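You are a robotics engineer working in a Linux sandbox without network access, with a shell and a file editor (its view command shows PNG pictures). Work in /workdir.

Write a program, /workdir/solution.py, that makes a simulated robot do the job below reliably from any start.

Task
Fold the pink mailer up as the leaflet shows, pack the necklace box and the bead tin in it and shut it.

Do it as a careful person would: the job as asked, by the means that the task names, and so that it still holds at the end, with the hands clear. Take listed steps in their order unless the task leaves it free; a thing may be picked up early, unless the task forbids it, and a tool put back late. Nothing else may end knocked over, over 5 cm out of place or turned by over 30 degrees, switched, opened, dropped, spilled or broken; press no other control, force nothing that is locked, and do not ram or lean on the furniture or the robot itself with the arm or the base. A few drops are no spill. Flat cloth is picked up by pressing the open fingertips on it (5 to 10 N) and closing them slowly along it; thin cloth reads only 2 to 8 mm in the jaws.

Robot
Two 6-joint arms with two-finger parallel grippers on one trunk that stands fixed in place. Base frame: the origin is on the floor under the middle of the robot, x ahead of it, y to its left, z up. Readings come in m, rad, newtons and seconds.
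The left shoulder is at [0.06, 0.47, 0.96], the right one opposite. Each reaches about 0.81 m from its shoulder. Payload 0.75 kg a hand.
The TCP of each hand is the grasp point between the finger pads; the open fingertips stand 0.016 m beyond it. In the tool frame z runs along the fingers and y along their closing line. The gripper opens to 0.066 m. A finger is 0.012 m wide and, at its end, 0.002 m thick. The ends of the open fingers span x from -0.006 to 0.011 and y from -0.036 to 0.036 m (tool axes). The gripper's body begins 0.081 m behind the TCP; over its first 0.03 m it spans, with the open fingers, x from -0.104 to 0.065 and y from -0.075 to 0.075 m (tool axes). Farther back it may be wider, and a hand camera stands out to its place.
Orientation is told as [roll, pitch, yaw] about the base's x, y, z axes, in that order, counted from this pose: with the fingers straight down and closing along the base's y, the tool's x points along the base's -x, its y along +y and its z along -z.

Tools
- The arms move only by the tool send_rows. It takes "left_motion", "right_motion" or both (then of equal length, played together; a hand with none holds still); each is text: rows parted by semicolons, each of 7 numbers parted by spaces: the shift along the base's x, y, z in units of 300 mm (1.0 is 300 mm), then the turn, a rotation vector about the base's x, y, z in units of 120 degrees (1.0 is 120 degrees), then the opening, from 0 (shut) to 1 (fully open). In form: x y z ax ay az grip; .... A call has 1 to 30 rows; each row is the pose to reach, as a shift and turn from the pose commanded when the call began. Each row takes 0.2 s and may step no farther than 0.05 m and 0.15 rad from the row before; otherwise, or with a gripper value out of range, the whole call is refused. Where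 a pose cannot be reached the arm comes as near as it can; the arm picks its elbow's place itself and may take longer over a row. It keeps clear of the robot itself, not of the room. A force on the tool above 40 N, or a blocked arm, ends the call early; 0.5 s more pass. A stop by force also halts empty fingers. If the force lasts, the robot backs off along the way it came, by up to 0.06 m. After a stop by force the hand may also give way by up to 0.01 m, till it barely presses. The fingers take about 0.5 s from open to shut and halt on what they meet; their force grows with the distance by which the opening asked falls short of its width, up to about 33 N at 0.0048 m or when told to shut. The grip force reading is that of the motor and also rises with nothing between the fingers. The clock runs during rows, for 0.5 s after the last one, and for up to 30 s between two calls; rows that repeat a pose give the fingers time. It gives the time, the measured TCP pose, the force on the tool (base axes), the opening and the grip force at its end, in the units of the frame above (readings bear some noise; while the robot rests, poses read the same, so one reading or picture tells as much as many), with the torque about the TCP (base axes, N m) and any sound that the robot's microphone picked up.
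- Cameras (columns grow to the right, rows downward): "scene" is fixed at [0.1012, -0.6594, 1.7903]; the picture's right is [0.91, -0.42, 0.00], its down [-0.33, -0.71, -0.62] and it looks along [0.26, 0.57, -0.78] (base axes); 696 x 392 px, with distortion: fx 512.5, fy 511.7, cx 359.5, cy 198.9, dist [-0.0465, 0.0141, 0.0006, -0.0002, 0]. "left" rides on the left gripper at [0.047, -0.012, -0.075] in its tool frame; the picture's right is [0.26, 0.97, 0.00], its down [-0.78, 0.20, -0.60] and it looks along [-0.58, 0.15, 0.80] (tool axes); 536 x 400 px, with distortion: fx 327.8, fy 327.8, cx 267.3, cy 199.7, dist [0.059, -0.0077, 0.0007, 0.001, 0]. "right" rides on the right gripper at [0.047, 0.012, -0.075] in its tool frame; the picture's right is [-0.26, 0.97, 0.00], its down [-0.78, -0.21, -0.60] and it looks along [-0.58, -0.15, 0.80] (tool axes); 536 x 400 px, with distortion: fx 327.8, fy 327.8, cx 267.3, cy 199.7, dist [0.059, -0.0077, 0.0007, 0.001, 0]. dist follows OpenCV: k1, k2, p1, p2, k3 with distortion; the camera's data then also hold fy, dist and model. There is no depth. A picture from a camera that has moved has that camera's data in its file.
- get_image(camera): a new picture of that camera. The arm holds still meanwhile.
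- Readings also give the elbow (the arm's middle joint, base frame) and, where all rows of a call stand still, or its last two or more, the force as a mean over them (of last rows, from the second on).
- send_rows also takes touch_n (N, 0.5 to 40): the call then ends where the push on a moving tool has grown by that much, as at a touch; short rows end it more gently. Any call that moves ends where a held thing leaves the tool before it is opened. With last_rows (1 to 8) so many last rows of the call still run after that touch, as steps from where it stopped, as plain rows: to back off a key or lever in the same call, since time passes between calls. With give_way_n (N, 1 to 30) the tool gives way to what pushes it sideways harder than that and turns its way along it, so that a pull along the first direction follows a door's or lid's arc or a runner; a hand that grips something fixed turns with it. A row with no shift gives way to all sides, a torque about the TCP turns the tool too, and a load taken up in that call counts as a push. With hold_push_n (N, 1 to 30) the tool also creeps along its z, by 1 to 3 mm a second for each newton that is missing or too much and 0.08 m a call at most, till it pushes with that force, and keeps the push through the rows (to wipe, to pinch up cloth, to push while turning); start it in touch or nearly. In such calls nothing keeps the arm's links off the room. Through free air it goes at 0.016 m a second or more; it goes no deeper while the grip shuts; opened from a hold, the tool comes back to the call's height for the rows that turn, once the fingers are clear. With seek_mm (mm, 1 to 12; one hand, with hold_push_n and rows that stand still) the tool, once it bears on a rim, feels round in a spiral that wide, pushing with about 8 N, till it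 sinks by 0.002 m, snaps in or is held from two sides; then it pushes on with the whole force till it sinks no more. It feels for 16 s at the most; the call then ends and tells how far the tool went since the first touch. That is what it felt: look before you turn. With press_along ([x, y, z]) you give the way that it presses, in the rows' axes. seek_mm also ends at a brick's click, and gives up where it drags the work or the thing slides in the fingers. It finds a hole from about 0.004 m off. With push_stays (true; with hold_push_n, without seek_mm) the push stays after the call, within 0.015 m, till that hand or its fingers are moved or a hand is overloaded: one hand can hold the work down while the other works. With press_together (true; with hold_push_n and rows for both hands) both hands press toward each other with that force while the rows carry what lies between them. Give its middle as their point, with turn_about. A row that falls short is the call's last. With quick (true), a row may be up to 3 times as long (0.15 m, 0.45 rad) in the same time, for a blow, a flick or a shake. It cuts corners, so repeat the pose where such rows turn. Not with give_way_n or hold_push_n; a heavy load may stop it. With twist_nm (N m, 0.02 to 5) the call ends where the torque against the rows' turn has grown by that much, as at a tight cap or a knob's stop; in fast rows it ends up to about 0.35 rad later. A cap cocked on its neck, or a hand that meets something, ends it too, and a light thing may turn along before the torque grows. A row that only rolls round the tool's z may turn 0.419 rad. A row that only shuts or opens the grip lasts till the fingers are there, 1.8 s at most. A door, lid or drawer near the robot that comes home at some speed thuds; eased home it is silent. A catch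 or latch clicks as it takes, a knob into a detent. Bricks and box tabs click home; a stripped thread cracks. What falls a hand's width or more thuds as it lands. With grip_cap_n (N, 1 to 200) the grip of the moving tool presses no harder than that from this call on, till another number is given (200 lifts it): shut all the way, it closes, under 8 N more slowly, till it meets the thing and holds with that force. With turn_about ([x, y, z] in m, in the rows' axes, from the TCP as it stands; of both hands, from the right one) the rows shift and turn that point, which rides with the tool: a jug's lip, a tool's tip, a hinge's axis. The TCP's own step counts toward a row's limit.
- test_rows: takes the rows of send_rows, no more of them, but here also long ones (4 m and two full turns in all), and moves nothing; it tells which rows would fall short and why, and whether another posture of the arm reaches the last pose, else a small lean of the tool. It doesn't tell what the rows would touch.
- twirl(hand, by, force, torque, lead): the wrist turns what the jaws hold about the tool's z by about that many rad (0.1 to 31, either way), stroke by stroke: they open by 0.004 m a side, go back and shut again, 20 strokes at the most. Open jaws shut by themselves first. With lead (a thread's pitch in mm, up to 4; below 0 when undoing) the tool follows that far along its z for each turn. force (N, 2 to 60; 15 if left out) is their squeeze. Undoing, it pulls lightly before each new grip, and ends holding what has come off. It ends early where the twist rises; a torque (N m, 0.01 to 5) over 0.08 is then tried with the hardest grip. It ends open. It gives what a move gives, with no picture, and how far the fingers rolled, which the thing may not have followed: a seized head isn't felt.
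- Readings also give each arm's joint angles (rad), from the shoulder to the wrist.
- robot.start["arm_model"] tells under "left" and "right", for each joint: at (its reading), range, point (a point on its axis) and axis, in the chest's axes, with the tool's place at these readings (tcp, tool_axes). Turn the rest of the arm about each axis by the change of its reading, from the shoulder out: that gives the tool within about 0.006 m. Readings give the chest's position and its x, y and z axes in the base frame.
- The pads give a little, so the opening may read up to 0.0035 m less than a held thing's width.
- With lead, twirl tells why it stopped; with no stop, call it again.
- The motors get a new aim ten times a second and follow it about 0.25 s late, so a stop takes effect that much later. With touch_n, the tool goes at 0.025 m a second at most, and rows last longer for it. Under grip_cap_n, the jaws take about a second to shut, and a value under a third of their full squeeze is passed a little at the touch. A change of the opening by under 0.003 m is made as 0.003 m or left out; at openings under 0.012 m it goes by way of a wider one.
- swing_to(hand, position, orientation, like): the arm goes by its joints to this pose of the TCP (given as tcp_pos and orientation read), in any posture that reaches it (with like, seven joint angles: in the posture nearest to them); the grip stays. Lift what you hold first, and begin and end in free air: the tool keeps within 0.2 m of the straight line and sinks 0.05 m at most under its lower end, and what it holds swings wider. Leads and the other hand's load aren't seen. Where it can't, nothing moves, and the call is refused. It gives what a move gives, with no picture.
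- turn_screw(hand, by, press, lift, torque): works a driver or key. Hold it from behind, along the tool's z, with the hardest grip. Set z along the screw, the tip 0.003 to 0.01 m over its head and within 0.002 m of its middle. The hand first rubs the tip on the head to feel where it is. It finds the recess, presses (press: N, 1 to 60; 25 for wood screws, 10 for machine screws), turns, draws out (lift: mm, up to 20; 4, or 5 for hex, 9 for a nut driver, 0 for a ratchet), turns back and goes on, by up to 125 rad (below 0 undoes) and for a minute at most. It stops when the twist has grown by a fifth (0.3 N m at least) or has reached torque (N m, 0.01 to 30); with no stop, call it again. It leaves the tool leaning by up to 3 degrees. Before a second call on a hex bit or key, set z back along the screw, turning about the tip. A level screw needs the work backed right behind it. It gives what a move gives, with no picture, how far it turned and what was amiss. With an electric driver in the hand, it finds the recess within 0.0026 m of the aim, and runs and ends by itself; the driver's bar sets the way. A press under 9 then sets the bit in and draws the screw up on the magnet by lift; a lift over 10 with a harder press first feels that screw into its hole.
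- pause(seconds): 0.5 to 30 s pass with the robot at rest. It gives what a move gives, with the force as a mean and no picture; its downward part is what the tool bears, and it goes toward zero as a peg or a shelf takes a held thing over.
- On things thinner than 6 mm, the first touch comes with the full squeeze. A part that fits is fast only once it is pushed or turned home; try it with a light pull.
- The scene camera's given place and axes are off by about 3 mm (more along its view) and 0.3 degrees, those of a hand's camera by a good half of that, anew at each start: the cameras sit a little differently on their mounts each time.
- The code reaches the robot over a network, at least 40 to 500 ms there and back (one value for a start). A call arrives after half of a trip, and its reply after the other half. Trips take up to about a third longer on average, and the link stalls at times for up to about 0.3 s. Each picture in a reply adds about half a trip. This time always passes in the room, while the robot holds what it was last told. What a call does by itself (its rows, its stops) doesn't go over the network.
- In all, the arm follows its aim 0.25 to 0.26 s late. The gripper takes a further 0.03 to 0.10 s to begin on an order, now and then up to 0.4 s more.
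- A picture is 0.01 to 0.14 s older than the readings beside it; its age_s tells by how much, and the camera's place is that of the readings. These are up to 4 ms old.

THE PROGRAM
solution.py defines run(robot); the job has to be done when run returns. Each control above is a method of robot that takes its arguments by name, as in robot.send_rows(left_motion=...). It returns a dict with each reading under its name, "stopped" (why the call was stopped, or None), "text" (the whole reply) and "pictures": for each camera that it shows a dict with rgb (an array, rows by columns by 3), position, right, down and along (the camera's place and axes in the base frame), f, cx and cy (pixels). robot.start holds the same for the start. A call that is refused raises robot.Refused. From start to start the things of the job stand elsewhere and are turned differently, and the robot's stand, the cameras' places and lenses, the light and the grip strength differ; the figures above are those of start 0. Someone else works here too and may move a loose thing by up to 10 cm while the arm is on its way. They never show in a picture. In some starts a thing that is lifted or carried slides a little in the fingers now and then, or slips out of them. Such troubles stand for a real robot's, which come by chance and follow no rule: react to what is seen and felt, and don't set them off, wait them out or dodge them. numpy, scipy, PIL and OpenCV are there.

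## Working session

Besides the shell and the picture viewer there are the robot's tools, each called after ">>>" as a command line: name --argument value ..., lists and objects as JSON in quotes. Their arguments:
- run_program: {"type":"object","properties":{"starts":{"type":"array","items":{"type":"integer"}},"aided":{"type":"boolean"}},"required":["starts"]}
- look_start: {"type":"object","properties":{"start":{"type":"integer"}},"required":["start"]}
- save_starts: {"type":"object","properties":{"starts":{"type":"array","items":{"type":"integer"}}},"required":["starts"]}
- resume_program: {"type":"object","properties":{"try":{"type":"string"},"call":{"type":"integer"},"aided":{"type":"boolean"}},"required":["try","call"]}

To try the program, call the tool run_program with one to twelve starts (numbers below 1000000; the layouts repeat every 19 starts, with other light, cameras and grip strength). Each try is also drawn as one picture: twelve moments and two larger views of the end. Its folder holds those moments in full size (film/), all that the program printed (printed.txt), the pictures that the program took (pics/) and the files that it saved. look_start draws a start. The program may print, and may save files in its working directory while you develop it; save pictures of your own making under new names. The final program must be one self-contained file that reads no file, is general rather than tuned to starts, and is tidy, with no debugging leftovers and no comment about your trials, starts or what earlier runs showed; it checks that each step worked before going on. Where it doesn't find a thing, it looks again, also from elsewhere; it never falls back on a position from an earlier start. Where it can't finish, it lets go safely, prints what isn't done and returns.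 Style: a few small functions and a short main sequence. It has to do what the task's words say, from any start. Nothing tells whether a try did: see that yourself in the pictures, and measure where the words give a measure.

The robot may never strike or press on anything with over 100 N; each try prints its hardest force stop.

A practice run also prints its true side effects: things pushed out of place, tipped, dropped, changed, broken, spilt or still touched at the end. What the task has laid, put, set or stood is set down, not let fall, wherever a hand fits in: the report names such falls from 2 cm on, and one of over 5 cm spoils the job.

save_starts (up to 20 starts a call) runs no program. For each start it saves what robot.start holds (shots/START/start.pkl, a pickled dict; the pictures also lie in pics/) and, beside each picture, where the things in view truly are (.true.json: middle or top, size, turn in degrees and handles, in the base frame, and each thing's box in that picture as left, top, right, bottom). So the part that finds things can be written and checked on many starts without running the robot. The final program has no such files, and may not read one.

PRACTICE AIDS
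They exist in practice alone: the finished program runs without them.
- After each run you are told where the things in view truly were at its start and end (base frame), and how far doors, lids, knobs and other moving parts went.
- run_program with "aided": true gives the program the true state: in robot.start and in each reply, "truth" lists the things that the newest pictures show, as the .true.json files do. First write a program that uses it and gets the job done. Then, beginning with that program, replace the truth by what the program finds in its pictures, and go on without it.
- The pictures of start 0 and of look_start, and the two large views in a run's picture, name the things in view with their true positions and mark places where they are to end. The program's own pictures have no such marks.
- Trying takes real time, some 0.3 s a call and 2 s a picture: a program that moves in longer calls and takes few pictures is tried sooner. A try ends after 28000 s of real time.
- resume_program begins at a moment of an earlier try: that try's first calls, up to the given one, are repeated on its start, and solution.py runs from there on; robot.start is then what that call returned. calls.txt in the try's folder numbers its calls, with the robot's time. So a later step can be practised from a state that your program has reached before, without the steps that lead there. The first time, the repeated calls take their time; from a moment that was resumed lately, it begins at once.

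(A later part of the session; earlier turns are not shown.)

```bash
cd /workdir; cat src/p1_arm.py src/p2_model.py
```

```text
"""Folds a roll-end mailer from its flat blank, packs the necklace box and the bead tin, and shuts it.

Lengths are in mm and forces in N. Joint angles are in rad, all other angles in degrees.
"""
import re
from itertools import product

import cv2
import numpy as np
from scipy.spatial.transform import Rotation


class Unfinished(Exception):
    """A step could not be done."""


# ------------------------------------------------------------------ geometry

TABLE = 740.0
ALONG, ACROSS, UP = np.eye(3)
DOWN_TOOL = np.diag([-1.0, 1.0, -1.0])


def unit(v):
    return np.asarray(v, float) / np.linalg.norm(v)


def rot(vec):
    return cv2.Rodrigues(np.asarray(vec, float))[0]


def turn(axis, deg):
    return rot(np.radians(deg) * unit(axis))


def turn_between(A, B):
    return Rotation.from_matrix(B[:3, :3] @ A[:3, :3].T).as_rotvec()


def frame(R=np.eye(3), p=(0, 0, 0)):
    T = np.zeros(R.shape[:-2] + (4, 4))
    T[..., :3, :3], T[..., :3, 3], T[..., 3, 3] = R, p, 1
    return T


def on_table(x, y, yaw, height=0):
    return frame(turn(UP, yaw), (x, y, TABLE + height))


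def inv(T):
    return np.linalg.inv(T)


def apply(T, P):
    """Moves points by a pose, or by each of a stack of poses."""
    P = np.asarray(P, float)
    return P @ np.swapaxes(T[..., :3, :3], -1, -2) + (T[..., :3, 3] if P.ndim == 1 else T[..., None, :3, 3])


def shifted(T, by):
    return frame(p=by) @ T


def backed(T, by):
    return T @ frame(p=(0, 0, -by))


def blend(A, B, t):
    return frame(rot(t * turn_between(A, B)) @ A[:3, :3], A[:3, 3] + t * (B[:3, 3] - A[:3, 3]))


def lean(azimuth, tilt, roll=0):
    """Fingers point down, leaning by tilt towards azimuth. At roll 0 they close level, the camera underneath."""
    return turn(UP, azimuth) @ turn(ACROSS, -tilt) @ turn(UP, roll) @ DOWN_TOOL


def placed(R, point, local):
    """The pose of orientation R that puts its point `local` at `point`."""
    return frame(R, np.asarray(point, float) - R @ np.asarray(local, float))


def lattice(low, high, n):
    return np.array(list(product(*np.linspace(low, high, n).T)))


LEANS = np.array([lean(az, tilt, roll - az)
                  for tilt in (12, 24, 34, 44, 54) for az in range(-180, 180, 15) for roll in range(-180, 180, 20)])


# ------------------------------------------------------------------ the arms

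UPPER_ARM, FOREARM, HAND, JAWS = np.array([59.6, 0.0, 300.0]), 300.0, 199.8, 66.0
UPPER_LEN, UPPER_SKEW = np.linalg.norm(UPPER_ARM), np.arctan2(59.6, 300.0)
Q_LOW = np.array([-2.95, -1.75, UPPER_SKEW + 0.25, -2.95, 0.1, -2.9])
Q_HIGH = np.array([2.95, 1.18, 3.0, 2.95, 2.1, 2.9])
STIFFNESS = np.array([80, 280, 220, 60, 40, 12.0]) * 1e3
FRICTION = np.array([0.0045, 0.011, 0.006, 0.003, 0.002, 0.004])
TIP = np.array([4.0, 0.0, 15.0])
# Behind the fingers the hand is made of boxes (tool frame): rail, two cameras, wrist.
BODY = np.array([[(-35, -75, -105), (22, 75, -81)], [(-105, -23, -140), (-30, 23, -90)],
                 [(30, -26, -100), (65, 26, -68)], [(-32, -35, -230), (32, 35, -100)]])
BODY_CORNERS = np.vstack([lattice(*box, 2) for box in BODY])
# The hands work between the robot's own stand and the back of the table.
STAND_X, STAND_Z, BACK_X, BACK_Z = 180.0, 842.0, 640.0, 1010.0
STAND_EDGE = np.array([(STAND_X, y, STAND_Z) for y in range(-500, 600, 18)])


def fingertip(side, gap=JAWS):
    return TIP + side * gap / 2 * ACROSS


def finger_points(side, gap):
    """Points all over one finger, which thickens towards its root."""
    return np.array([(x, side * (gap / 2 + y), 15 - k) for k in range(0, 91, 15) for c in [min(k, 57)]
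                     for x in (-1 - 0.4 * c, 9 + 0.23 * c) for y in (0, 2 + 0.48 * c)])


def shoulder(side):
    return np.array([60.0, 470.0 * side, 960.0])


def forward(side, q):
    upper = rot(-side * q[0] * UP) @ rot(q[1] * ACROSS)
    fore = upper @ rot(q[2] * ACROSS)
    R = fore @ rot(-side * q[3] * UP) @ rot(q[4] * ACROSS) @ rot(-side * q[5] * UP)
    return frame(R, shoulder(side) + upper @ UPPER_ARM + fore[:, 2] * FOREARM + R[:, 2] * HAND)


def joints_for(side, T):
    """The joint angles for a pose, or for a stack of poses. Out of reach, the elbow angle turns negative."""
    x, y, z = np.moveaxis(T[..., :3, 3] - T[..., :3, 2] * HAND - shoulder(side), -1, 0)
    waist = np.arctan2(y, x)
    c = (x * x + y * y + z * z - UPPER_LEN ** 2 - FOREARM ** 2) / (2 * UPPER_LEN * FOREARM)
    bend = np.arccos(np.clip(c, -1, 1))
    lift = np.arctan2(np.hypot(x, y), z) - np.arctan2(FOREARM * np.sin(bend), UPPER_LEN + FOREARM * np.cos(bend))
    fore = Rotation.from_euler("ZY", np.stack([waist, lift + bend], -1).reshape(-1, 2)).inv().as_matrix()
    W = fore.reshape(T[..., :3, :3].shape) @ T[..., :3, :3]
    return np.stack([-side * waist, lift - UPPER_SKEW, bend + UPPER_SKEW - 5 * np.maximum(c - 1, 0),
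                     -side * np.arctan2(W[..., 1, 2], W[..., 0, 2]), np.arccos(np.clip(W[..., 2, 2], -1, 1)),
                     -side * np.arctan2(W[..., 2, 1], -W[..., 2, 0])], -1)


def slack(q):
    return np.minimum(q - Q_LOW, Q_HIGH - q).min(-1)


def sag(q):
    fore = FOREARM * np.sin(q[1] + q[2])
    return np.array([0, 42e-6 * (UPPER_LEN * np.sin(q[1] + UPPER_SKEW) + fore), 36e-6 * fore, 0, 0, 0])


def tool_axes(T, points):
    return np.moveaxis(apply(inv(T), points).astype(np.float32), -1, 0)


def finger_room(T, points, gap=0):
    """How far the fingers keep from the points."""
    x, y, z = tool_axes(T, points)
    k = np.clip(15 - z, 0, 57)
    return np.max([np.abs(y) - gap / 2 - 2 - 0.46 * k, x - 9 - 0.21 * k, -1 - 0.37 * k - x, z - 15, -81 - z], 0).min(-1)


def body_room(T, points):
    """How far the rest of the hand keeps from the points, the table and the ends of the work space."""
    P = tool_axes(T, np.vstack([points, STAND_EDGE]))
    rooms = [np.max([np.maximum(a - p, p - b) for p, a, b in zip(P, *box.tolist())], 0).min(-1) for box in BODY]
    x, _, z = np.moveaxis(apply(T, BODY_CORNERS), -1, 0)
    walls = np.min([z - TABLE, np.maximum(x - STAND_X, z - STAND_Z), np.maximum(BACK_X - x, z - BACK_Z)], 0)
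    return np.min(rooms + [walls.min(-1)], 0)


def clearance(T, points, gap):
    return np.min([finger_room(T, points, gap), body_room(T, points), T[..., 2, 3] - TABLE - 15], 0)


def short(have, want):
    return np.maximum(0, want - have)


def strain(side, T, points, gap=0):
    """The cost of poses: it grows as the joints near their limits and the hand nears the points."""
    s, b = slack(joints_for(side, T)), body_room(T, points)
    return (300 * short(s, 0.3) ** 2 + 1000 * short(s, 0.05) + short(b, 25) ** 2 / 40 + 5 * short(b, 6)
            + short(finger_room(T, points, gap), 8) ** 2 / 8)


class Arm:
    """One arm, steered by where its tool truly is: joint offsets, sag and friction are made up for."""

    def __init__(self, robot, name):
        self.robot, self.name, self.side = robot, name, 1 if name == "left" else -1
        self.offset, self.drag, self.load = np.zeros((3, 6))
        self.lag = np.stack([np.zeros(6), FRICTION], 1)  # per joint: steady droop, friction
        self.lag_cov = np.array([np.diag([0.005, 0.3 * f]) ** 2 for f in FRICTION])
        self.grip, self.push, self.contact, self.clicks, self.other = 1.0, np.zeros(3), TIP, 0, None
        self.take(robot.start)
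        self.resync()
        self.mount = inv(self.read) @ camera_pose(robot.start["pictures"][name])

    def take(self, reply):
        R = Rotation.from_euler("xyz", reply[self.name + "_orientation"]).as_matrix() @ DOWN_TOOL
        self.read = frame(R, np.array(reply[self.name + "_tcp_pos"]) * 1e3)
        q, fine = np.delete(reply[self.name + "_joint angles"], 2), joints_for(self.side, self.read)
        self.q = (q + fine) / 2 if np.abs(fine - q).max() < 0.01 else q
        self.elbow, self.gap = np.array(reply[self.name + "_elbow"]) * 1e3, reply[self.name + "_finger_gap"] * 1e3

    def resync(self):
        self.sent, self.aim, self.q_aim = self.read, self.pose(), self.q + self.offset

    def set_offset(self, offset):
        self.q_aim = self.q_aim + offset - self.offset
        self.offset, self.aim = offset, forward(self.side, self.q_aim)

    def pose(self):
        return forward(self.side, self.q + self.offset)

    def tip(self):
        return apply(self.pose(), self.contact)

    def parts(self):
        """Clouds of points, each of which fills a convex part of the hand or the forearm."""
        T = self.pose()
        spine = np.linspace(backed(T, HAND)[:3, 3], self.elbow, 8)
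        hand = [lattice(*box, 4) for box in BODY] + [finger_points(side, self.gap) for side in (1, -1)]
        return [apply(T, P) for P in hand] + [(spine[:, None] + lattice([-32] * 3, [32] * 3, 2)).reshape(-1, 3)]

    def command(self, T, push):
        """The pose to ask for, so that the tool gets to T and pushes with that force."""
        q, p = joints_for(self.side, T), apply(T, self.contact)
        J = np.array([apply(forward(self.side, q + 1e-6 * e), self.contact) - p for e in np.eye(6)]) / 1e-6
        load = J @ push / STIFFNESS
        self.drag = np.clip(self.drag + (q + load - self.q_aim - self.load) / 0.0015, -1, 1)
        self.q_aim, self.load, self.aim, self.push = q, load, T, push
        return forward(self.side, q - self.offset - sag(q) + self.lag[:, 0] + self.drag * self.lag[:, 1] + load)

    def commands(self, way, step, swing):
        """Cuts waypoints, each a pose or (pose, grip, push), into pairs of pose and grip."""
        for point in way:
            A, g0, f0 = self.aim, self.grip, self.push
            B, g, f = (point + (None,))[:3] if isinstance(point, tuple) else (point, None, None)
            g, f = g0 if g is None else g, f0 if f is None else np.array(f, float)
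            n = max(np.linalg.norm(B[:3, 3] - A[:3, 3]) / step, np.linalg.norm(f - f0) / 3,
                    np.degrees(np.linalg.norm(turn_between(A, B))) / swing, 1)
            for t in np.linspace(0, 1, int(np.ceil(n - 1e-6)) + 1)[1:]:
                self.grip = g0 + (g - g0) * t
                yield self.command(blend(A, B, t), f0 + (f - f0) * t), self.grip

    def send(self, todo, **options):
        """Takes one call's worth of rows from the list and plays them."""
        start, rows = self.sent, []
        while todo and len(rows) < 30:
            T, grip = todo[0]
            n = max(np.linalg.norm(T[:3, 3] - self.sent[:3, 3]) / 46, np.linalg.norm(turn_between(self.sent, T)) / 0.14)
            self.sent = blend(self.sent, T, 1 / np.ceil(n)) if n > 1 else todo.pop(0)[0]
            rows.append((self.sent, grip))
        numbers = [[*(T[:3, 3] - start[:3, 3]) / 300, *turn_between(start, T) / np.radians(120), g] for T, g in rows]
        text = ";".join(" ".join(f"{x:.5f}" for x in row) for row in numbers)
        reply = self.robot.send_rows(**{self.name + "_motion": text}, **options)
        self.take(reply)
        self.clicks += reply["text"].count("click")
        return reply, rows

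    def go(self, *way, step=30, swing=6, **options):
        """Follows the waypoints and tells whether it got through. Card that springs off the fingers is no stop."""
        todo = list(self.commands(way, step, swing))
        while todo:
            reply, rows = self.send(todo, **options)
            if reply["stopped"]:
                self.other.push_again(reply)
            if "left the tool" in reply["text"]:
                self.sent, row = self.read, re.search(r"in row (\d+)", reply["text"])
                todo[:0] = rows[int(row[1]) - 1 if row else -1:]
            elif reply["stopped"] or "out of reach" in reply["text"]:
                self.resync()
                return False
        return True

    def push_again(self, reply):
        """A stop of either arm ends the push of both: takes it up again."""
        self.take(reply)
        self.sent = self.read
        if self.push.any():
            self.send([(self.command(self.aim, self.push), self.grip)])

    def learn_lag(self):
        miss = np.clip(self.q_aim - self.offset - self.q, -0.02, 0.02)
        for j in np.flatnonzero(np.abs(self.drag) == 1):
            h, P = np.array([1.0, self.drag[j]]), self.lag_cov[j] + np.diag([0.002 ** 2, 0.0003 ** 2])
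            gain = P @ h / (h @ P @ h + 0.0015 ** 2)
            self.lag[j] += gain * miss[j]
            self.lag_cov[j] = P - np.outer(gain, h @ P)

    def reach(self, *way, within=1.2, **options):
        """Goes through free air, then corrects until the contact point is where it should be."""
        through = self.go(*way, **options)
        for _ in range(3 * through):
            self.learn_lag()
            if np.linalg.norm(self.tip() - apply(self.aim, self.contact)) < within:
                break
            self.q_aim = self.q + self.offset
            self.go(self.aim)
        return through

    def bear(self, force):
        """From a touch: stays where it has got to and presses down with this force."""
        self.aim = shifted(self.aim, UP * (self.tip() - apply(self.aim, self.contact)))
        self.q_aim = joints_for(self.side, self.aim)
        self.go((self.aim, None, -force * UP))

    def set_grip(self, grip, **options):
        self.go((self.aim, grip), **options)

    def let_go(self, grip=None, by=70):
        """Ends the push, opens the jaws and draws the fingers straight back."""
        self.go((self.aim, grip, (0, 0, 0)), grip_cap_n=200)
        self.go(backed(self.aim, by), step=15)

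    def swing_to(self, T):
        self.sent = self.command(T, np.zeros(3))
        angles = Rotation.from_matrix(self.sent[:3, :3] @ DOWN_TOOL).as_euler("xyz")
        self.take(self.robot.swing_to(hand=self.name, position=(self.sent[:3, 3] / 1e3).tolist(), orientation=angles.tolist(),
                                      like=np.insert(self.q_aim - self.offset, 2, 0).tolist()))

    def route(self, T, points):
        """The way to a pose, straight in the joints between two raised postures, that keeps best clear of the points."""
        def raised(q):
            A, (back, up) = forward(self.side, q), np.array([(70, 0), (0, 70), (90, 90), (0, 170), (120, 220)]).T
            poses = np.array([shifted(backed(A, b), u * UP) for b, u in zip(back, up)])
            return [q, *np.clip(joints_for(self.side, poses), Q_LOW + (0, 0, 0.3, 0, 0.2, 0), Q_HIGH)]

        def leg(a, b):
            return [forward(self.side, q) for q in np.linspace(a, b, int(np.abs(b - a).max() / 0.09) + 2)[1:]]

        def cost(a, b):
            return (1 + short(clearance(np.array(leg(a, b)), points, self.gap), 50) ** 2 / 20).sum()

        start, goal = self.q_aim, joints_for(self.side, T)
        outs, ins = [(cost(start, q), q) for q in raised(start)], [(cost(q, goal), q) for q in raised(goal)]
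        _, a, b = min(((c + cost(a, b) + d, a, b) for c, a in outs for d, b in ins), key=lambda way: way[0])
        return leg(start, a) + leg(a, b) + leg(b, goal)


# ------------------------------------------------------------------ the mailer and the things to pack
# The mailer's frame lies on the table under the middle of its base: u towards the lid, v to the left.

CARD = 2.8
BACK, FRONT, LEFT, RIGHT = 1, -1, 1, -1
WALL, HAND_NAME = {BACK: "back", FRONT: "front"}, {LEFT: "left", RIGHT: "right"}


def part(kind, side):
    return f"{HAND_NAME[side]}_{kind}"


def ear_of(end, side):
    return part(WALL[end] + "_ear", side)


def both_sides(half):
    return half + [(u, -v) for u, v in half[::-1]]


def both_ends(half):
    return half + [(-u, v) for u, v in half[::-1]]


def side_panels(side):
    def mirrored(outline, end=1):
        return [(u * end, v * side) for u, v in outline]

    ear = [(63.5, 95), (63.5, 152), (106, 152), (121.1, 127), (121.2, 95)]
    wing = [(126, 86.7), (129, 98.6), (134.5, 109), (144.2, 118.8), (158.3, 130.6), (178, 141), (217, 141), (236, 86.7)]
    inner = both_ends([(58, 168.2), (55, 229), (44, 229), (43, 231.3), (22, 231.3), (21, 229)])
    rows = [("front_ear", "front", mirrored(ear, FRONT)), ("back_ear", "back", mirrored(ear)),
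            ("outer", "base", mirrored(both_ends([(62.3, 98.4), (62.3, 161.5)]))),
            ("top", part("outer", side), mirrored(both_ends([(58.2, 161.3), (58.2, 168.2)]))),
            ("inner", part("top", side), mirrored(inner)), ("wing", "lid", mirrored(wing))]
    return {part(kind, side): (parent, (0, side), outline) for kind, parent, outline in rows}


# name: (parent, direction away from the crease, outline, which begins on the crease)
PANELS = {
    "base": (None, (1, 0), both_sides([(61.5, 98.4), (-61.5, 98.4)])),
    "front": ("base", (-1, 0), both_sides([(-61.5, 95), (-124, 95), (-124, 11), (-117, 8), (-113.5, 3)])),
    "back": ("base", (1, 0), both_sides([(61.5, 95), (124.3, 95)])),
    "lid": ("back", (1, 0), both_sides([(124.3, 86.7), (244, 86.7)])),
    "flap": ("lid", (1, 0), both_sides([(244, 83), (281, 82), (291, 79), (298, 72), (301, 62)])),
    **side_panels(LEFT), **side_panels(RIGHT),
}
CREASES = list(PANELS)[1:]
SLOTS = [[(a, s * 88.8), (b, s * 88.8), (b, s * 93.8), (a, s * 93.8)] for s in (1, -1) for a, b in ((20, 45), (-45, -20))]
BOX, TIN, BOARD = "necklace box", "bead tin", "board"
SIZE = {BOX: (95, 50, 20), TIN: (52, 52, 18), BOARD: (200, 140, 8)}


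def panel_frames(fold):
    """For each panel, the motion from the flat blank to its folded place."""
    F = {"base": np.eye(4)}
    for name in CREASES:
        parent, (du, dv), outline = PANELS[name]
        hinge = (*outline[0], CARD / 2)
        F[name] = F[parent] @ placed(rot(np.radians(fold.get(name, 0.0)) * np.array([dv, -du, 0])), hinge, hinge)
    return F


def rim_points(outline, step):
    P = np.array(outline, float)
    return np.vstack([np.linspace(a, b, int(np.linalg.norm(b - a) / step) + 1, endpoint=False)
                      for a, b in zip(P, np.roll(P, -1, 0))])


def panel_points(name, step, height=CARD / 2):
    P = np.array(PANELS[name][2], np.float32)
    grid = product(*[np.arange(a, b, step).tolist() for a, b in zip(P.min(0), P.max(0))])
    inside = [g for g in grid if cv2.pointPolygonTest(P, g, False) > 0]
    return np.insert(np.vstack(inside + [rim_points(P, step)]), 2, height, 1)


PANEL_POINTS = {name: panel_points(name, 14) for name in PANELS}


def mailer_points(fold, skip=()):
    return np.vstack([apply(F, PANEL_POINTS[name]) for name, F in panel_frames(fold).items() if name not in skip])


def thing_points(name, T):
    a, b, height = SIZE[name]
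    return apply(T, [(x, y, height) for x, y in lattice((-a / 2, -b / 2), (a / 2, b / 2), a // 25 + 2)])


def strip_fold(side, outer, top):
    """The three panels of a side wall; the narrow top and the inner wall bend alike."""
    return {part("outer", side): outer, part("top", side): top, part("inner", side): top}
```

```bash
cd /workdir; cat src/p3_sight.py src/p4_bench.py src/p6_main.py
```

```text
# ------------------------------------------------------------------ seeing
# The mailer's state is one vector: x, y and yaw of its base, then the angle of each crease.

def camera_pose(pic):
    u, _, vt = np.linalg.svd(np.array([pic["right"], pic["down"], pic["along"]]).T)
    return frame(u @ vt, np.array(pic["position"]) * 1e3)


def project(lens, X):
    z = np.maximum(X[..., 2], 1.0)
    x, y = X[..., 0] / z, X[..., 1] / z
    k1, k2, p1, p2, k3 = lens["dist"]
    r2 = np.minimum(x * x + y * y, 2)
    d = 1 + r2 * (k1 + r2 * (k2 + r2 * k3))
    return np.stack([lens["f"] * (x * d + 2 * p1 * x * y + p2 * (r2 + 2 * x * x)) + lens["cx"],
                     lens["fy"] * (y * d + p1 * (r2 + 2 * y * y) + 2 * p2 * x * y) + lens["cy"]], -1)


def sample(image, pixels):
    """The image at these (fractional) pixels; zero beyond its border."""
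    grid = pixels.reshape(len(pixels), -1, 2).astype(np.float32)
    return cv2.remap(image, grid, None, cv2.INTER_LINEAR).reshape(pixels.shape[:-1] + image.shape[2:])


def open_sight(arm, lens, camera, gap):
    """An image that is 1 where neither the arm's own fingers nor the other arm stand in the camera's way."""
    sight = np.ones(lens["rgb"].shape[:2], np.float32)
    fingers = [apply(inv(arm.mount), finger_points(side, gap)) for side in (1, -1)]
    for X in fingers + [apply(inv(camera), P) for P in arm.other.parts()]:
        if (X[:, 2] > 8).any():
            hull = cv2.convexHull(project(lens, X[X[:, 2] > 8]).astype(np.int32))
            cv2.fillConvexPoly(sight, hull, 0)
    return cv2.erode(sight, np.ones((15, 15), np.uint8), borderValue=0)


def edge_model(step=6):
    """Points along the outlines: their panel, their place, the way into the card, and the crease they lie on, if any."""
    rows = []
    for name, outline, solid in [(name, PANELS[name][2], 1) for name in PANELS] + [("base", slot, -1) for slot in SLOTS]:
        P = np.array(outline, np.float32)
        sense = solid * np.sign(cv2.contourArea(P, True))
        for a, b in zip(P, np.roll(P, -1, 0)):
            n, d = int(np.linalg.norm(b - a) / step + 0.3), unit(b - a)
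            on = [k for k, crease in enumerate(CREASES) for parent, out, line in [PANELS[crease]]
                  if name in (crease, parent) and np.abs((np.array([a, b]) - line[0]) @ out).max() < 0.5]
            rows += [(list(PANELS).index(name), *(a + (k + 0.5) / n * (b - a)), 0, -sense * d[1], sense * d[0], 0, (on + [-1])[0])
                     for k in range(n)]
    rows = np.array(rows)
    return rows[:, 0].astype(int), rows[:, 1:4], rows[:, 4:7], rows[:, 7].astype(int)


def panel_map():
    """The flat blank as an image of panel numbers."""
    image = np.full((600, 700), 255, np.uint8)
    for k, (_, _, outline) in enumerate(PANELS.values()):
        cv2.fillPoly(image, [np.rint(np.array(outline) + 300).astype(np.int32)], k)
    return image


EDGE_PANEL, EDGE_AT, EDGE_INWARD, EDGE_CREASE = edge_model()
PANEL_MAP = panel_map()


def panel_poses(state):
    return on_table(*state[:3]) @ np.array(list(panel_frames(dict(zip(CREASES, state[3:]))).values()))


def carried(T, panel, P):
    """Each point moved by the pose of its panel."""
    T = np.take(T, panel, -3)
    return (T[..., :3, :3] * P[:, None]).sum(-1) + T[..., :3, 3]


def edges_in_sight(T, state, lens, sight):
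    """For panel poses in the camera's frame: panel, place, pixel and outward normal of the edge points that show."""
    eyes = inv(T)[:, :3, 3]
    P = EDGE_AT + np.outer(eyes[EDGE_PANEL, 2] > CARD / 2, CARD * UP)
    ray = eyes[EDGE_PANEL] - P
    ok = (np.abs(ray[:, 2]) > 0.1 * np.linalg.norm(ray, axis=1)) & ((EDGE_CREASE < 0) | (np.abs(state[3:][EDGE_CREASE]) > 25))
    X = carried(T, EDGE_PANEL, P)
    pixel = project(lens, X)
    ok &= (X[:, 2] > 30) & (sample(sight, pixel) > 0.99)
    panel, P, inward, pixel = EDGE_PANEL[ok], P[ok], EDGE_INWARD[ok], pixel[ok]
    inside = carried(T, panel, P + 2.5 * inward)
    rays = apply(inv(T), inside) - eyes[:, None]
    share = (CARD / 2 - eyes[:, 2:]) / (rays[..., 2] + 1e-9)
    u, v = np.moveaxis(np.clip(eyes[:, None, :2] + share[..., None] * rays[..., :2] + 300.5, 0, (699, 599)).astype(int), -1, 0)
    ok = ~((share > 0) & (share < 0.997) & (PANEL_MAP[v, u] == np.arange(len(T))[:, None])).any(0)
    normal = (project(lens, carried(T, panel, P + np.cross(inward, UP))) - pixel) @ [[0, 1], [-1, 0]]
    normal *= np.sign(((pixel - project(lens, inside)) * normal).sum(1))[:, None] / (np.linalg.norm(normal, axis=1)[:, None] + 1e-9)
    return panel[ok], P[ok], pixel[ok], normal[ok]


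def slopes(nudged, edges, lens):
    """How far each edge point moves along its normal in each of a stack of slightly changed panel poses."""
    panel, P, pixel, normal = edges
    return ((project(lens, carried(nudged, panel, P)) - pixel) * normal).sum(-1).T


class View:
    """A picture from a hand camera, with what is needed to lay models over it."""

    def __init__(self, arm):
        self.arm, self.lens = arm, arm.robot.get_image(camera=arm.name)["pictures"][arm.name]
        self.q = joints_for(arm.side, camera_pose(self.lens) @ inv(arm.mount))
        self.sight = open_sight(arm, self.lens, forward(arm.side, self.q + arm.offset) @ arm.mount, arm.gap)
        self.prepare()

    def prepare(self):
        rgb = cv2.GaussianBlur(self.lens["rgb"].astype(np.float32), (0, 0), 0.7)
        r, g, b = np.moveaxis(np.log(rgb + 14), -1, 0)
        glare = np.clip((262 - rgb[..., 1]) / 90, 0.15, 1)
        self.pink = np.clip(np.minimum(r + b - 2 * g, 2.5 * (r - g)) / glare / 0.3, 0, 1).astype(np.float32)
        self.tones = np.dstack([(r + b - 2 * g) / glare, (r + g + b) / 3]).astype(np.float32)
        self.odds = cv2.resize((2 * self.pink - 1) * self.sight, None, fx=0.25, fy=0.25, interpolation=cv2.INTER_AREA)

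    def eye(self, trim, wobble):
        """From the base frame into the camera's, given the arm's trim and this one picture's own error."""
        return inv(forward(self.arm.side, self.q + trim[:6]) @ self.arm.mount @ frame(rot(wobble[3:]), trim[6:] + wobble[:3]))

    def cover(self, corners):
        """For each set of panel corners in the camera's frame: how much more pink than other they would cover."""
        scores, mask = [], np.zeros(self.odds.shape, np.uint8)
        for pixels in np.rint(project(self.lens, corners) * 4 - 6).astype(np.int32):
            mask[:] = 0
            for a, b in zip(CORNER_SPLIT, CORNER_SPLIT[1:]):
                cv2.fillConvexPoly(mask, pixels[a:b], 1, shift=4)
            scores.append(float((self.odds * mask).sum()))
        return np.array(scores)

    def contrast(self, pixel, normal, along):
        """How much it looks like the card's edge at these distances along the normals."""
        at = pixel[:, None] + normal[:, None] * along[:, None]
        step = normal[:, None] * 1.2
        d = sample(self.tones, at - step) - sample(self.tones, at + step)
        strength = np.hypot(np.maximum(d[..., 0], 0), d[..., 1])
        return strength * sample(self.pink, at - 2.5 * step) * (sample(self.sight, at) > 0.99)

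    def edge_offsets(self, edges, span):
        """How far along its normal each edge point finds an edge in the picture, and how clearly."""
        along = np.arange(-span - 1, span + 1.1, 0.5)
        strength = self.contrast(*edges[2:], along)
        a, b, c = strength[:, :-2], strength[:, 1:-1], strength[:, 2:]
        merit = np.tanh(b / 0.2) * ((b >= a) & (b > c)) * (1 - 0.5 * (along[1:-1] / span) ** 2)
        i, k = np.arange(len(b)), merit.argmax(1)
        a, b, c = a[i, k], b[i, k], c[i, k]
        return along[k + 1] + 0.25 * np.clip((c - a) / (2 * b - a - c + 1e-6), -1, 1), np.clip(merit[i, k], 0, 1) ** 2


CORNERS = [np.insert(cv2.convexHull(np.array(outline, np.float32))[:, 0], 2, CARD / 2, 1) for _, _, outline in PANELS.values()]
CORNER_SPLIT = np.cumsum([0] + [len(c) for c in CORNERS])
CORNER_PANEL, CORNERS = np.repeat(np.arange(len(CORNERS)), np.diff(CORNER_SPLIT)), np.vstack(CORNERS)
STATE = 3 + len(CREASES)
TRIM_SPREAD = np.array([0.02, 0.012, 0.02, 0.05, 0.05, 0.05, 1.5, 1.5, 2.0])  # joint offsets, camera on its mount
WOBBLE_SPREAD = np.array([0.8, 0.8, 0.8, 0.004, 0.004, 0.004])


class Fit:
    """The unknowns of some views: the mailer's state, the trim of both arms, and each picture's wobble."""

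    def __init__(self, views, state, spread, trim, trim_cov):
        self.views, self.prior = views, np.r_[state, trim, np.zeros(6 * len(views))]
        self.x = self.prior.copy()
        self.known = np.diag(np.r_[spread, TRIM_SPREAD, TRIM_SPREAD, np.tile(WOBBLE_SPREAD, len(views))] ** -2.0)
        self.known[STATE:STATE + 18, STATE:STATE + 18] = inv(trim_cov)
        self.cov = inv(self.known)

    def own(self, k):
        """Which unknowns place the camera of view k."""
        return np.r_[STATE + 9 * (self.views[k].arm.side < 0) + np.arange(9), STATE + 18 + 6 * k + np.arange(6)]

    def eye(self, k, x):
        return self.views[k].eye(*np.split(x[self.own(k)], [9]))

    def cover(self, places, which):
        corners = carried(panel_poses(np.r_[0, 0, 0, self.x[3:STATE]]), CORNER_PANEL, CORNERS) - TABLE * UP
        P = apply(np.array([on_table(*place) for place in places]), corners)
        return sum(self.views[k].cover(apply(self.eye(k, self.x), P)) for k in which)

    def best_place(self, which, step, wide=1):
        """Where the mailer best covers the pink of these views, by ever finer search."""
        place = self.x[:3]
        while step > 1.5:
            places = place + lattice([-wide] * 3, [wide] * 3, 2 * wide + 1) * (step, step, step / 3)
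            place, step, wide = places[self.cover(places, which).argmax()], step * 0.7, 1
        return place

    def align_views(self):
        """Puts each camera's yet unknown error into its wobble, so that all views agree on the mailer's place."""
        for k in range(len(self.views)):
            eye = self.eye(k, self.x)
            D = eye @ on_table(*self.x[:3]) @ inv(on_table(*self.best_place([k], 25, 2))) @ inv(eye)
            self.x[self.own(k)[9:]] = np.r_[D[:3, 3], turn_between(np.eye(4), D)]

    def refine(self, spans):
        """Draws the model's edges onto those of the pictures."""
        steps = np.sqrt(1 / np.diag(self.known)).clip(0, 1) * 0.05
        for span in spans:
            nudged = self.x + np.diag(steps)
            poses, moved = panel_poses(self.x), np.array([panel_poses(x) for x in nudged[:STATE]])
            rows = []
            for k, view in enumerate(self.views):
                eye, own = self.eye(k, self.x), self.own(k)
                edges = edges_in_sight(eye @ poses, self.x[:STATE], view.lens, view.sight)
                if len(edges[0]):
                    J = np.zeros((len(edges[0]), len(self.x)))
                    J[:, :STATE] = slopes(eye @ moved, edges, view.lens)
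                    J[:, own] = slopes(np.array([self.eye(k, nudged[i]) @ poses for i in own]), edges, view.lens)
                    rows.append((J / steps, *view.edge_offsets(edges, span), edges[0]))
            if not rows:
                return
            J, miss, clear, self.panels = map(np.concatenate, zip(*rows))
            change = np.zeros(len(self.x))
            for scale in span * np.array([0.8, 0.5, 0.4, 0.4]):
                self.agree = clear / (1 + ((miss - J @ change) / scale) ** 2) ** 2
                weighted = J.T * self.agree / (1.5 * scale) ** 2
                self.cov = inv(weighted @ J + self.known)
                change = self.cov @ (weighted @ miss + self.known @ (self.prior - self.x))
            self.x += change


# ------------------------------------------------------------------ what the robot knows

class Bench:
    """The two arms, and what is known of the mailer and the things on the table."""

    def __init__(self, robot):
        self.robot, self.random = robot, np.random.default_rng(0)
        self.left, self.right = Arm(robot, "left"), Arm(robot, "right")
        self.left.other, self.right.other = self.right, self.left
        self.arm = {LEFT: self.left, RIGHT: self.right}
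        self.lens = robot.start["pictures"]
        self.place, self.fold = np.array([380.0, 200.0, 0.0]), dict.fromkeys(CREASES, 0.0)
        self.things, self.table_span = {}, None
        self.trim, self.trim_cov = np.zeros(18), np.diag(np.tile(TRIM_SPREAD, 2) ** 2)

    @property
    def M(self):
        return on_table(*self.place)

    @property
    def state(self):
        return np.r_[self.place, list(self.fold.values())]

    def panel(self, name, fold=()):
        """The pose of a panel, if these creases had these angles."""
        return self.M @ panel_frames({**self.fold, **dict(fold)})[name]

    def obstacles(self, arm, skip=(), fold=(), above=-1):
        P = np.vstack([apply(self.M, mailer_points({**self.fold, **dict(fold)}, skip)), *arm.other.parts(),
                       *[thing_points(name, T) for name, T in self.things.items() if name not in skip]])
        return P[P[:, 2] > TABLE + above]

    def travel(self, arm, T, grip=None):
        """Takes a hand through free air to a pose."""
        for _ in range(2):
            way = arm.route(T, self.obstacles(arm))
            if arm.reach((way[0], grip, (0, 0, 0)), *way[1:], step=36, swing=7):
                return
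        raise Unfinished(f"the {arm.name} hand cannot get to its work")

    def approach(self, arm, T, grip, back=45):
        self.travel(arm, backed(T, back), grip)
        arm.reach(T)

    def viewpoints(self, arm, target, distance, count=70):
        T = placed(LEANS, target, (5, -0.17 * distance, distance)) @ inv(arm.mount)
        T = T[slack(joints_for(arm.side, T)) > 0.3]
        T = T[clearance(T, self.obstacles(arm)[::2], JAWS) > 40]
        effort = np.linalg.norm(joints_for(arm.side, T) - arm.q_aim, axis=1)
        some = np.argsort(effort + 3 * self.random.random(len(T)))[:count]
        return T[some], effort[some]

    def best_view(self, arm, names, known):
        """The pose from which the camera tells most about the mailer's place and these creases, beyond what is known."""
        state, lens, poses = self.state, self.lens[arm.name], panel_poses(self.state)
        wanted = [0, 1, 2] + [3 + CREASES.index(name) for name in names]
        nudged = np.array([panel_poses(state + 0.1 * np.eye(len(state))[k]) for k in wanted])
        middles = [apply(self.panel(name), PANEL_POINTS[name].mean(0)) for name in ["base", *names]]
        options = []
        for distance in (260, 340):
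            for T, effort in zip(*self.viewpoints(arm, np.mean(middles, 0), distance)):
                eye = inv(T @ arm.mount)
                edges = edges_in_sight(eye @ poses, state, lens, open_sight(arm, lens, inv(eye), JAWS))
                J = slopes(eye @ nudged, edges, lens)
                told = known + J.T @ J * 100
                options.append((np.log(np.diag(inv(told))).mean() + 0.12 * effort, T, told))
        if not options:
            raise Unfinished(f"the {arm.name} hand cannot get a view of the mailer")
        return min(options, key=lambda option: option[0])[1:]

    def look(self, arm, *names, views=2):
        """Measures the mailer's place and creases, above all the named ones."""
        known, seen = np.eye(3 + len(names)), []
        for _ in range(views):
            T, known = self.best_view(arm, names, known)
            self.travel(arm, T, 1)
            seen.append(View(arm))
        self.measure(seen, names)

    def measure(self, views, names=(), rough=False):
        spread = np.r_[60, 60, 20, [20 if name in names else 3 if any(self.fold.values()) else 0.1 for name in CREASES]]
        fit = Fit(views, self.state, spread, self.trim, self.trim_cov)
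        fit.x[:3] = fit.best_place(range(len(views)), 25, 5)
        if rough:
            fit.align_views()
        fit.refine((20, 14, 10, 7, 5, 4, 3, 3) if rough else (10, 7, 5, 4, 3, 3))
        self.adopt(fit)

    def adopt(self, fit):
        self.place, self.fold = fit.x[:3], dict(zip(CREASES, fit.x[3:]))
        self.trim = fit.x[STATE:STATE + 18]
        self.trim_cov = fit.cov[STATE:STATE + 18, STATE:STATE + 18] + np.diag(np.tile(TRIM_SPREAD, 2) / 60) ** 2
        self.left.set_offset(self.trim[:6])
        self.right.set_offset(self.trim[9:15])


def survey(w):
    """Finds the blank, learns from it where the hands truly are, and finds the things to pack."""
    w.right.swing_to(frame(lean(40, 10), (310, -200, 1030)))
    w.left.swing_to(frame(lean(0, -15), (330, 220, 1030)))
    w.measure([View(w.left)], rough=True)
    views = []
    for arm in (w.left, w.right):
        for azimuth, tilt, roll in ((0, 5, 0), (-90, 30, 90), (-90, 30, -90), (-90, 35, 0), (-30, 25, 180)):
            T = w.viewpoints(arm, apply(w.M, (30, 60 * arm.side, 0)), 290, None)[0]
            wish = lean(azimuth * arm.side, tilt, roll)
            w.travel(arm, T[np.einsum("nij,ij->n", T[:, :3, :3], wish).argmax()], 1)
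            views.append(View(arm))
        if arm is w.left:
            step_aside(w, arm)
    w.measure(views, rough=True)
    reach = apply(w.M, mailer_points(w.fold))[:, 0]
    w.table_span = reach.min() + 15, reach.max() + 10
    for name in (BOARD, BOX, TIN):
        w.find(name)


# ------------------------------------------------------------------ the job

def step_aside(w, arm):
    arm.contact = TIP
    w.travel(arm, frame(lean(-50 * arm.side, 15), (300, 100 + 330 * arm.side, 960)), 1)


def fold_end_wall(w, end):
    drag(w, {BACK: (320, 130, 0), FRONT: (405, 130, -3)}[end])
    hold_flat(w, 25 * end)
    w.look(w.left, views=1)
    raise_end_wall(w, end)
    if end == BACK:
        w.right.let_go()


def fold_left_side(w):
    for end in (FRONT, BACK):
        fold_ear(w, end, LEFT)
    for end in (BACK, FRONT):
        square_wall(w, end)
    fold_side_wall(w, LEFT)
    pinch_wall(w, LEFT, 12)
    w.right.let_go()


def fold_right_side(w):
    def come_closer():
        carry(w, free_place(w, (295, 110, 18)))
        w.look(w.right)

    place = free_place(w, (300, 130, 12), 15)
    carry(w, place)
    w.look(w.right)
    for end in (FRONT, BACK):
        fold_ear(w, end, RIGHT)
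    fold_side_wall(w, RIGHT, come_closer if place[1] > 150 else None)


def pack_things(w):
    carry(w, free_place(w, (320, 85, 22)))
    w.left.let_go(0.45, 110)
    step_aside(w, w.left)
    w.look(w.right)
    for name in (BOX, TIN):
        pack(w, name)


def fold_lid_parts(w):
    pinch_wall(w, RIGHT, 42, [{"flap": angle} for angle in (0, 40, 80, 120)])
    w.look(w.left, "flap", "lid", "left_wing")
    fold_flap(w)
    fold_wing(w, LEFT)
    pinch_wall(w, LEFT, 42)
    w.right.let_go(0.45)
    w.look(w.right, "right_wing", "lid")
    fold_wing(w, RIGHT)
    step_aside(w, w.right)
    w.left.let_go(0.45)


def close_up(w):
    w.look(w.left, "lid", "flap")
    shut_lid(w)


STEPS = [("finding the things", survey),
         ("the back wall", lambda w: fold_end_wall(w, BACK)),
         ("the front wall", lambda w: fold_end_wall(w, FRONT)),
         ("the left side", fold_left_side),
         ("the right side", fold_right_side),
         ("packing", pack_things),
         ("the flap and the wings", fold_lid_parts),
         ("shutting the lid", close_up)]
```

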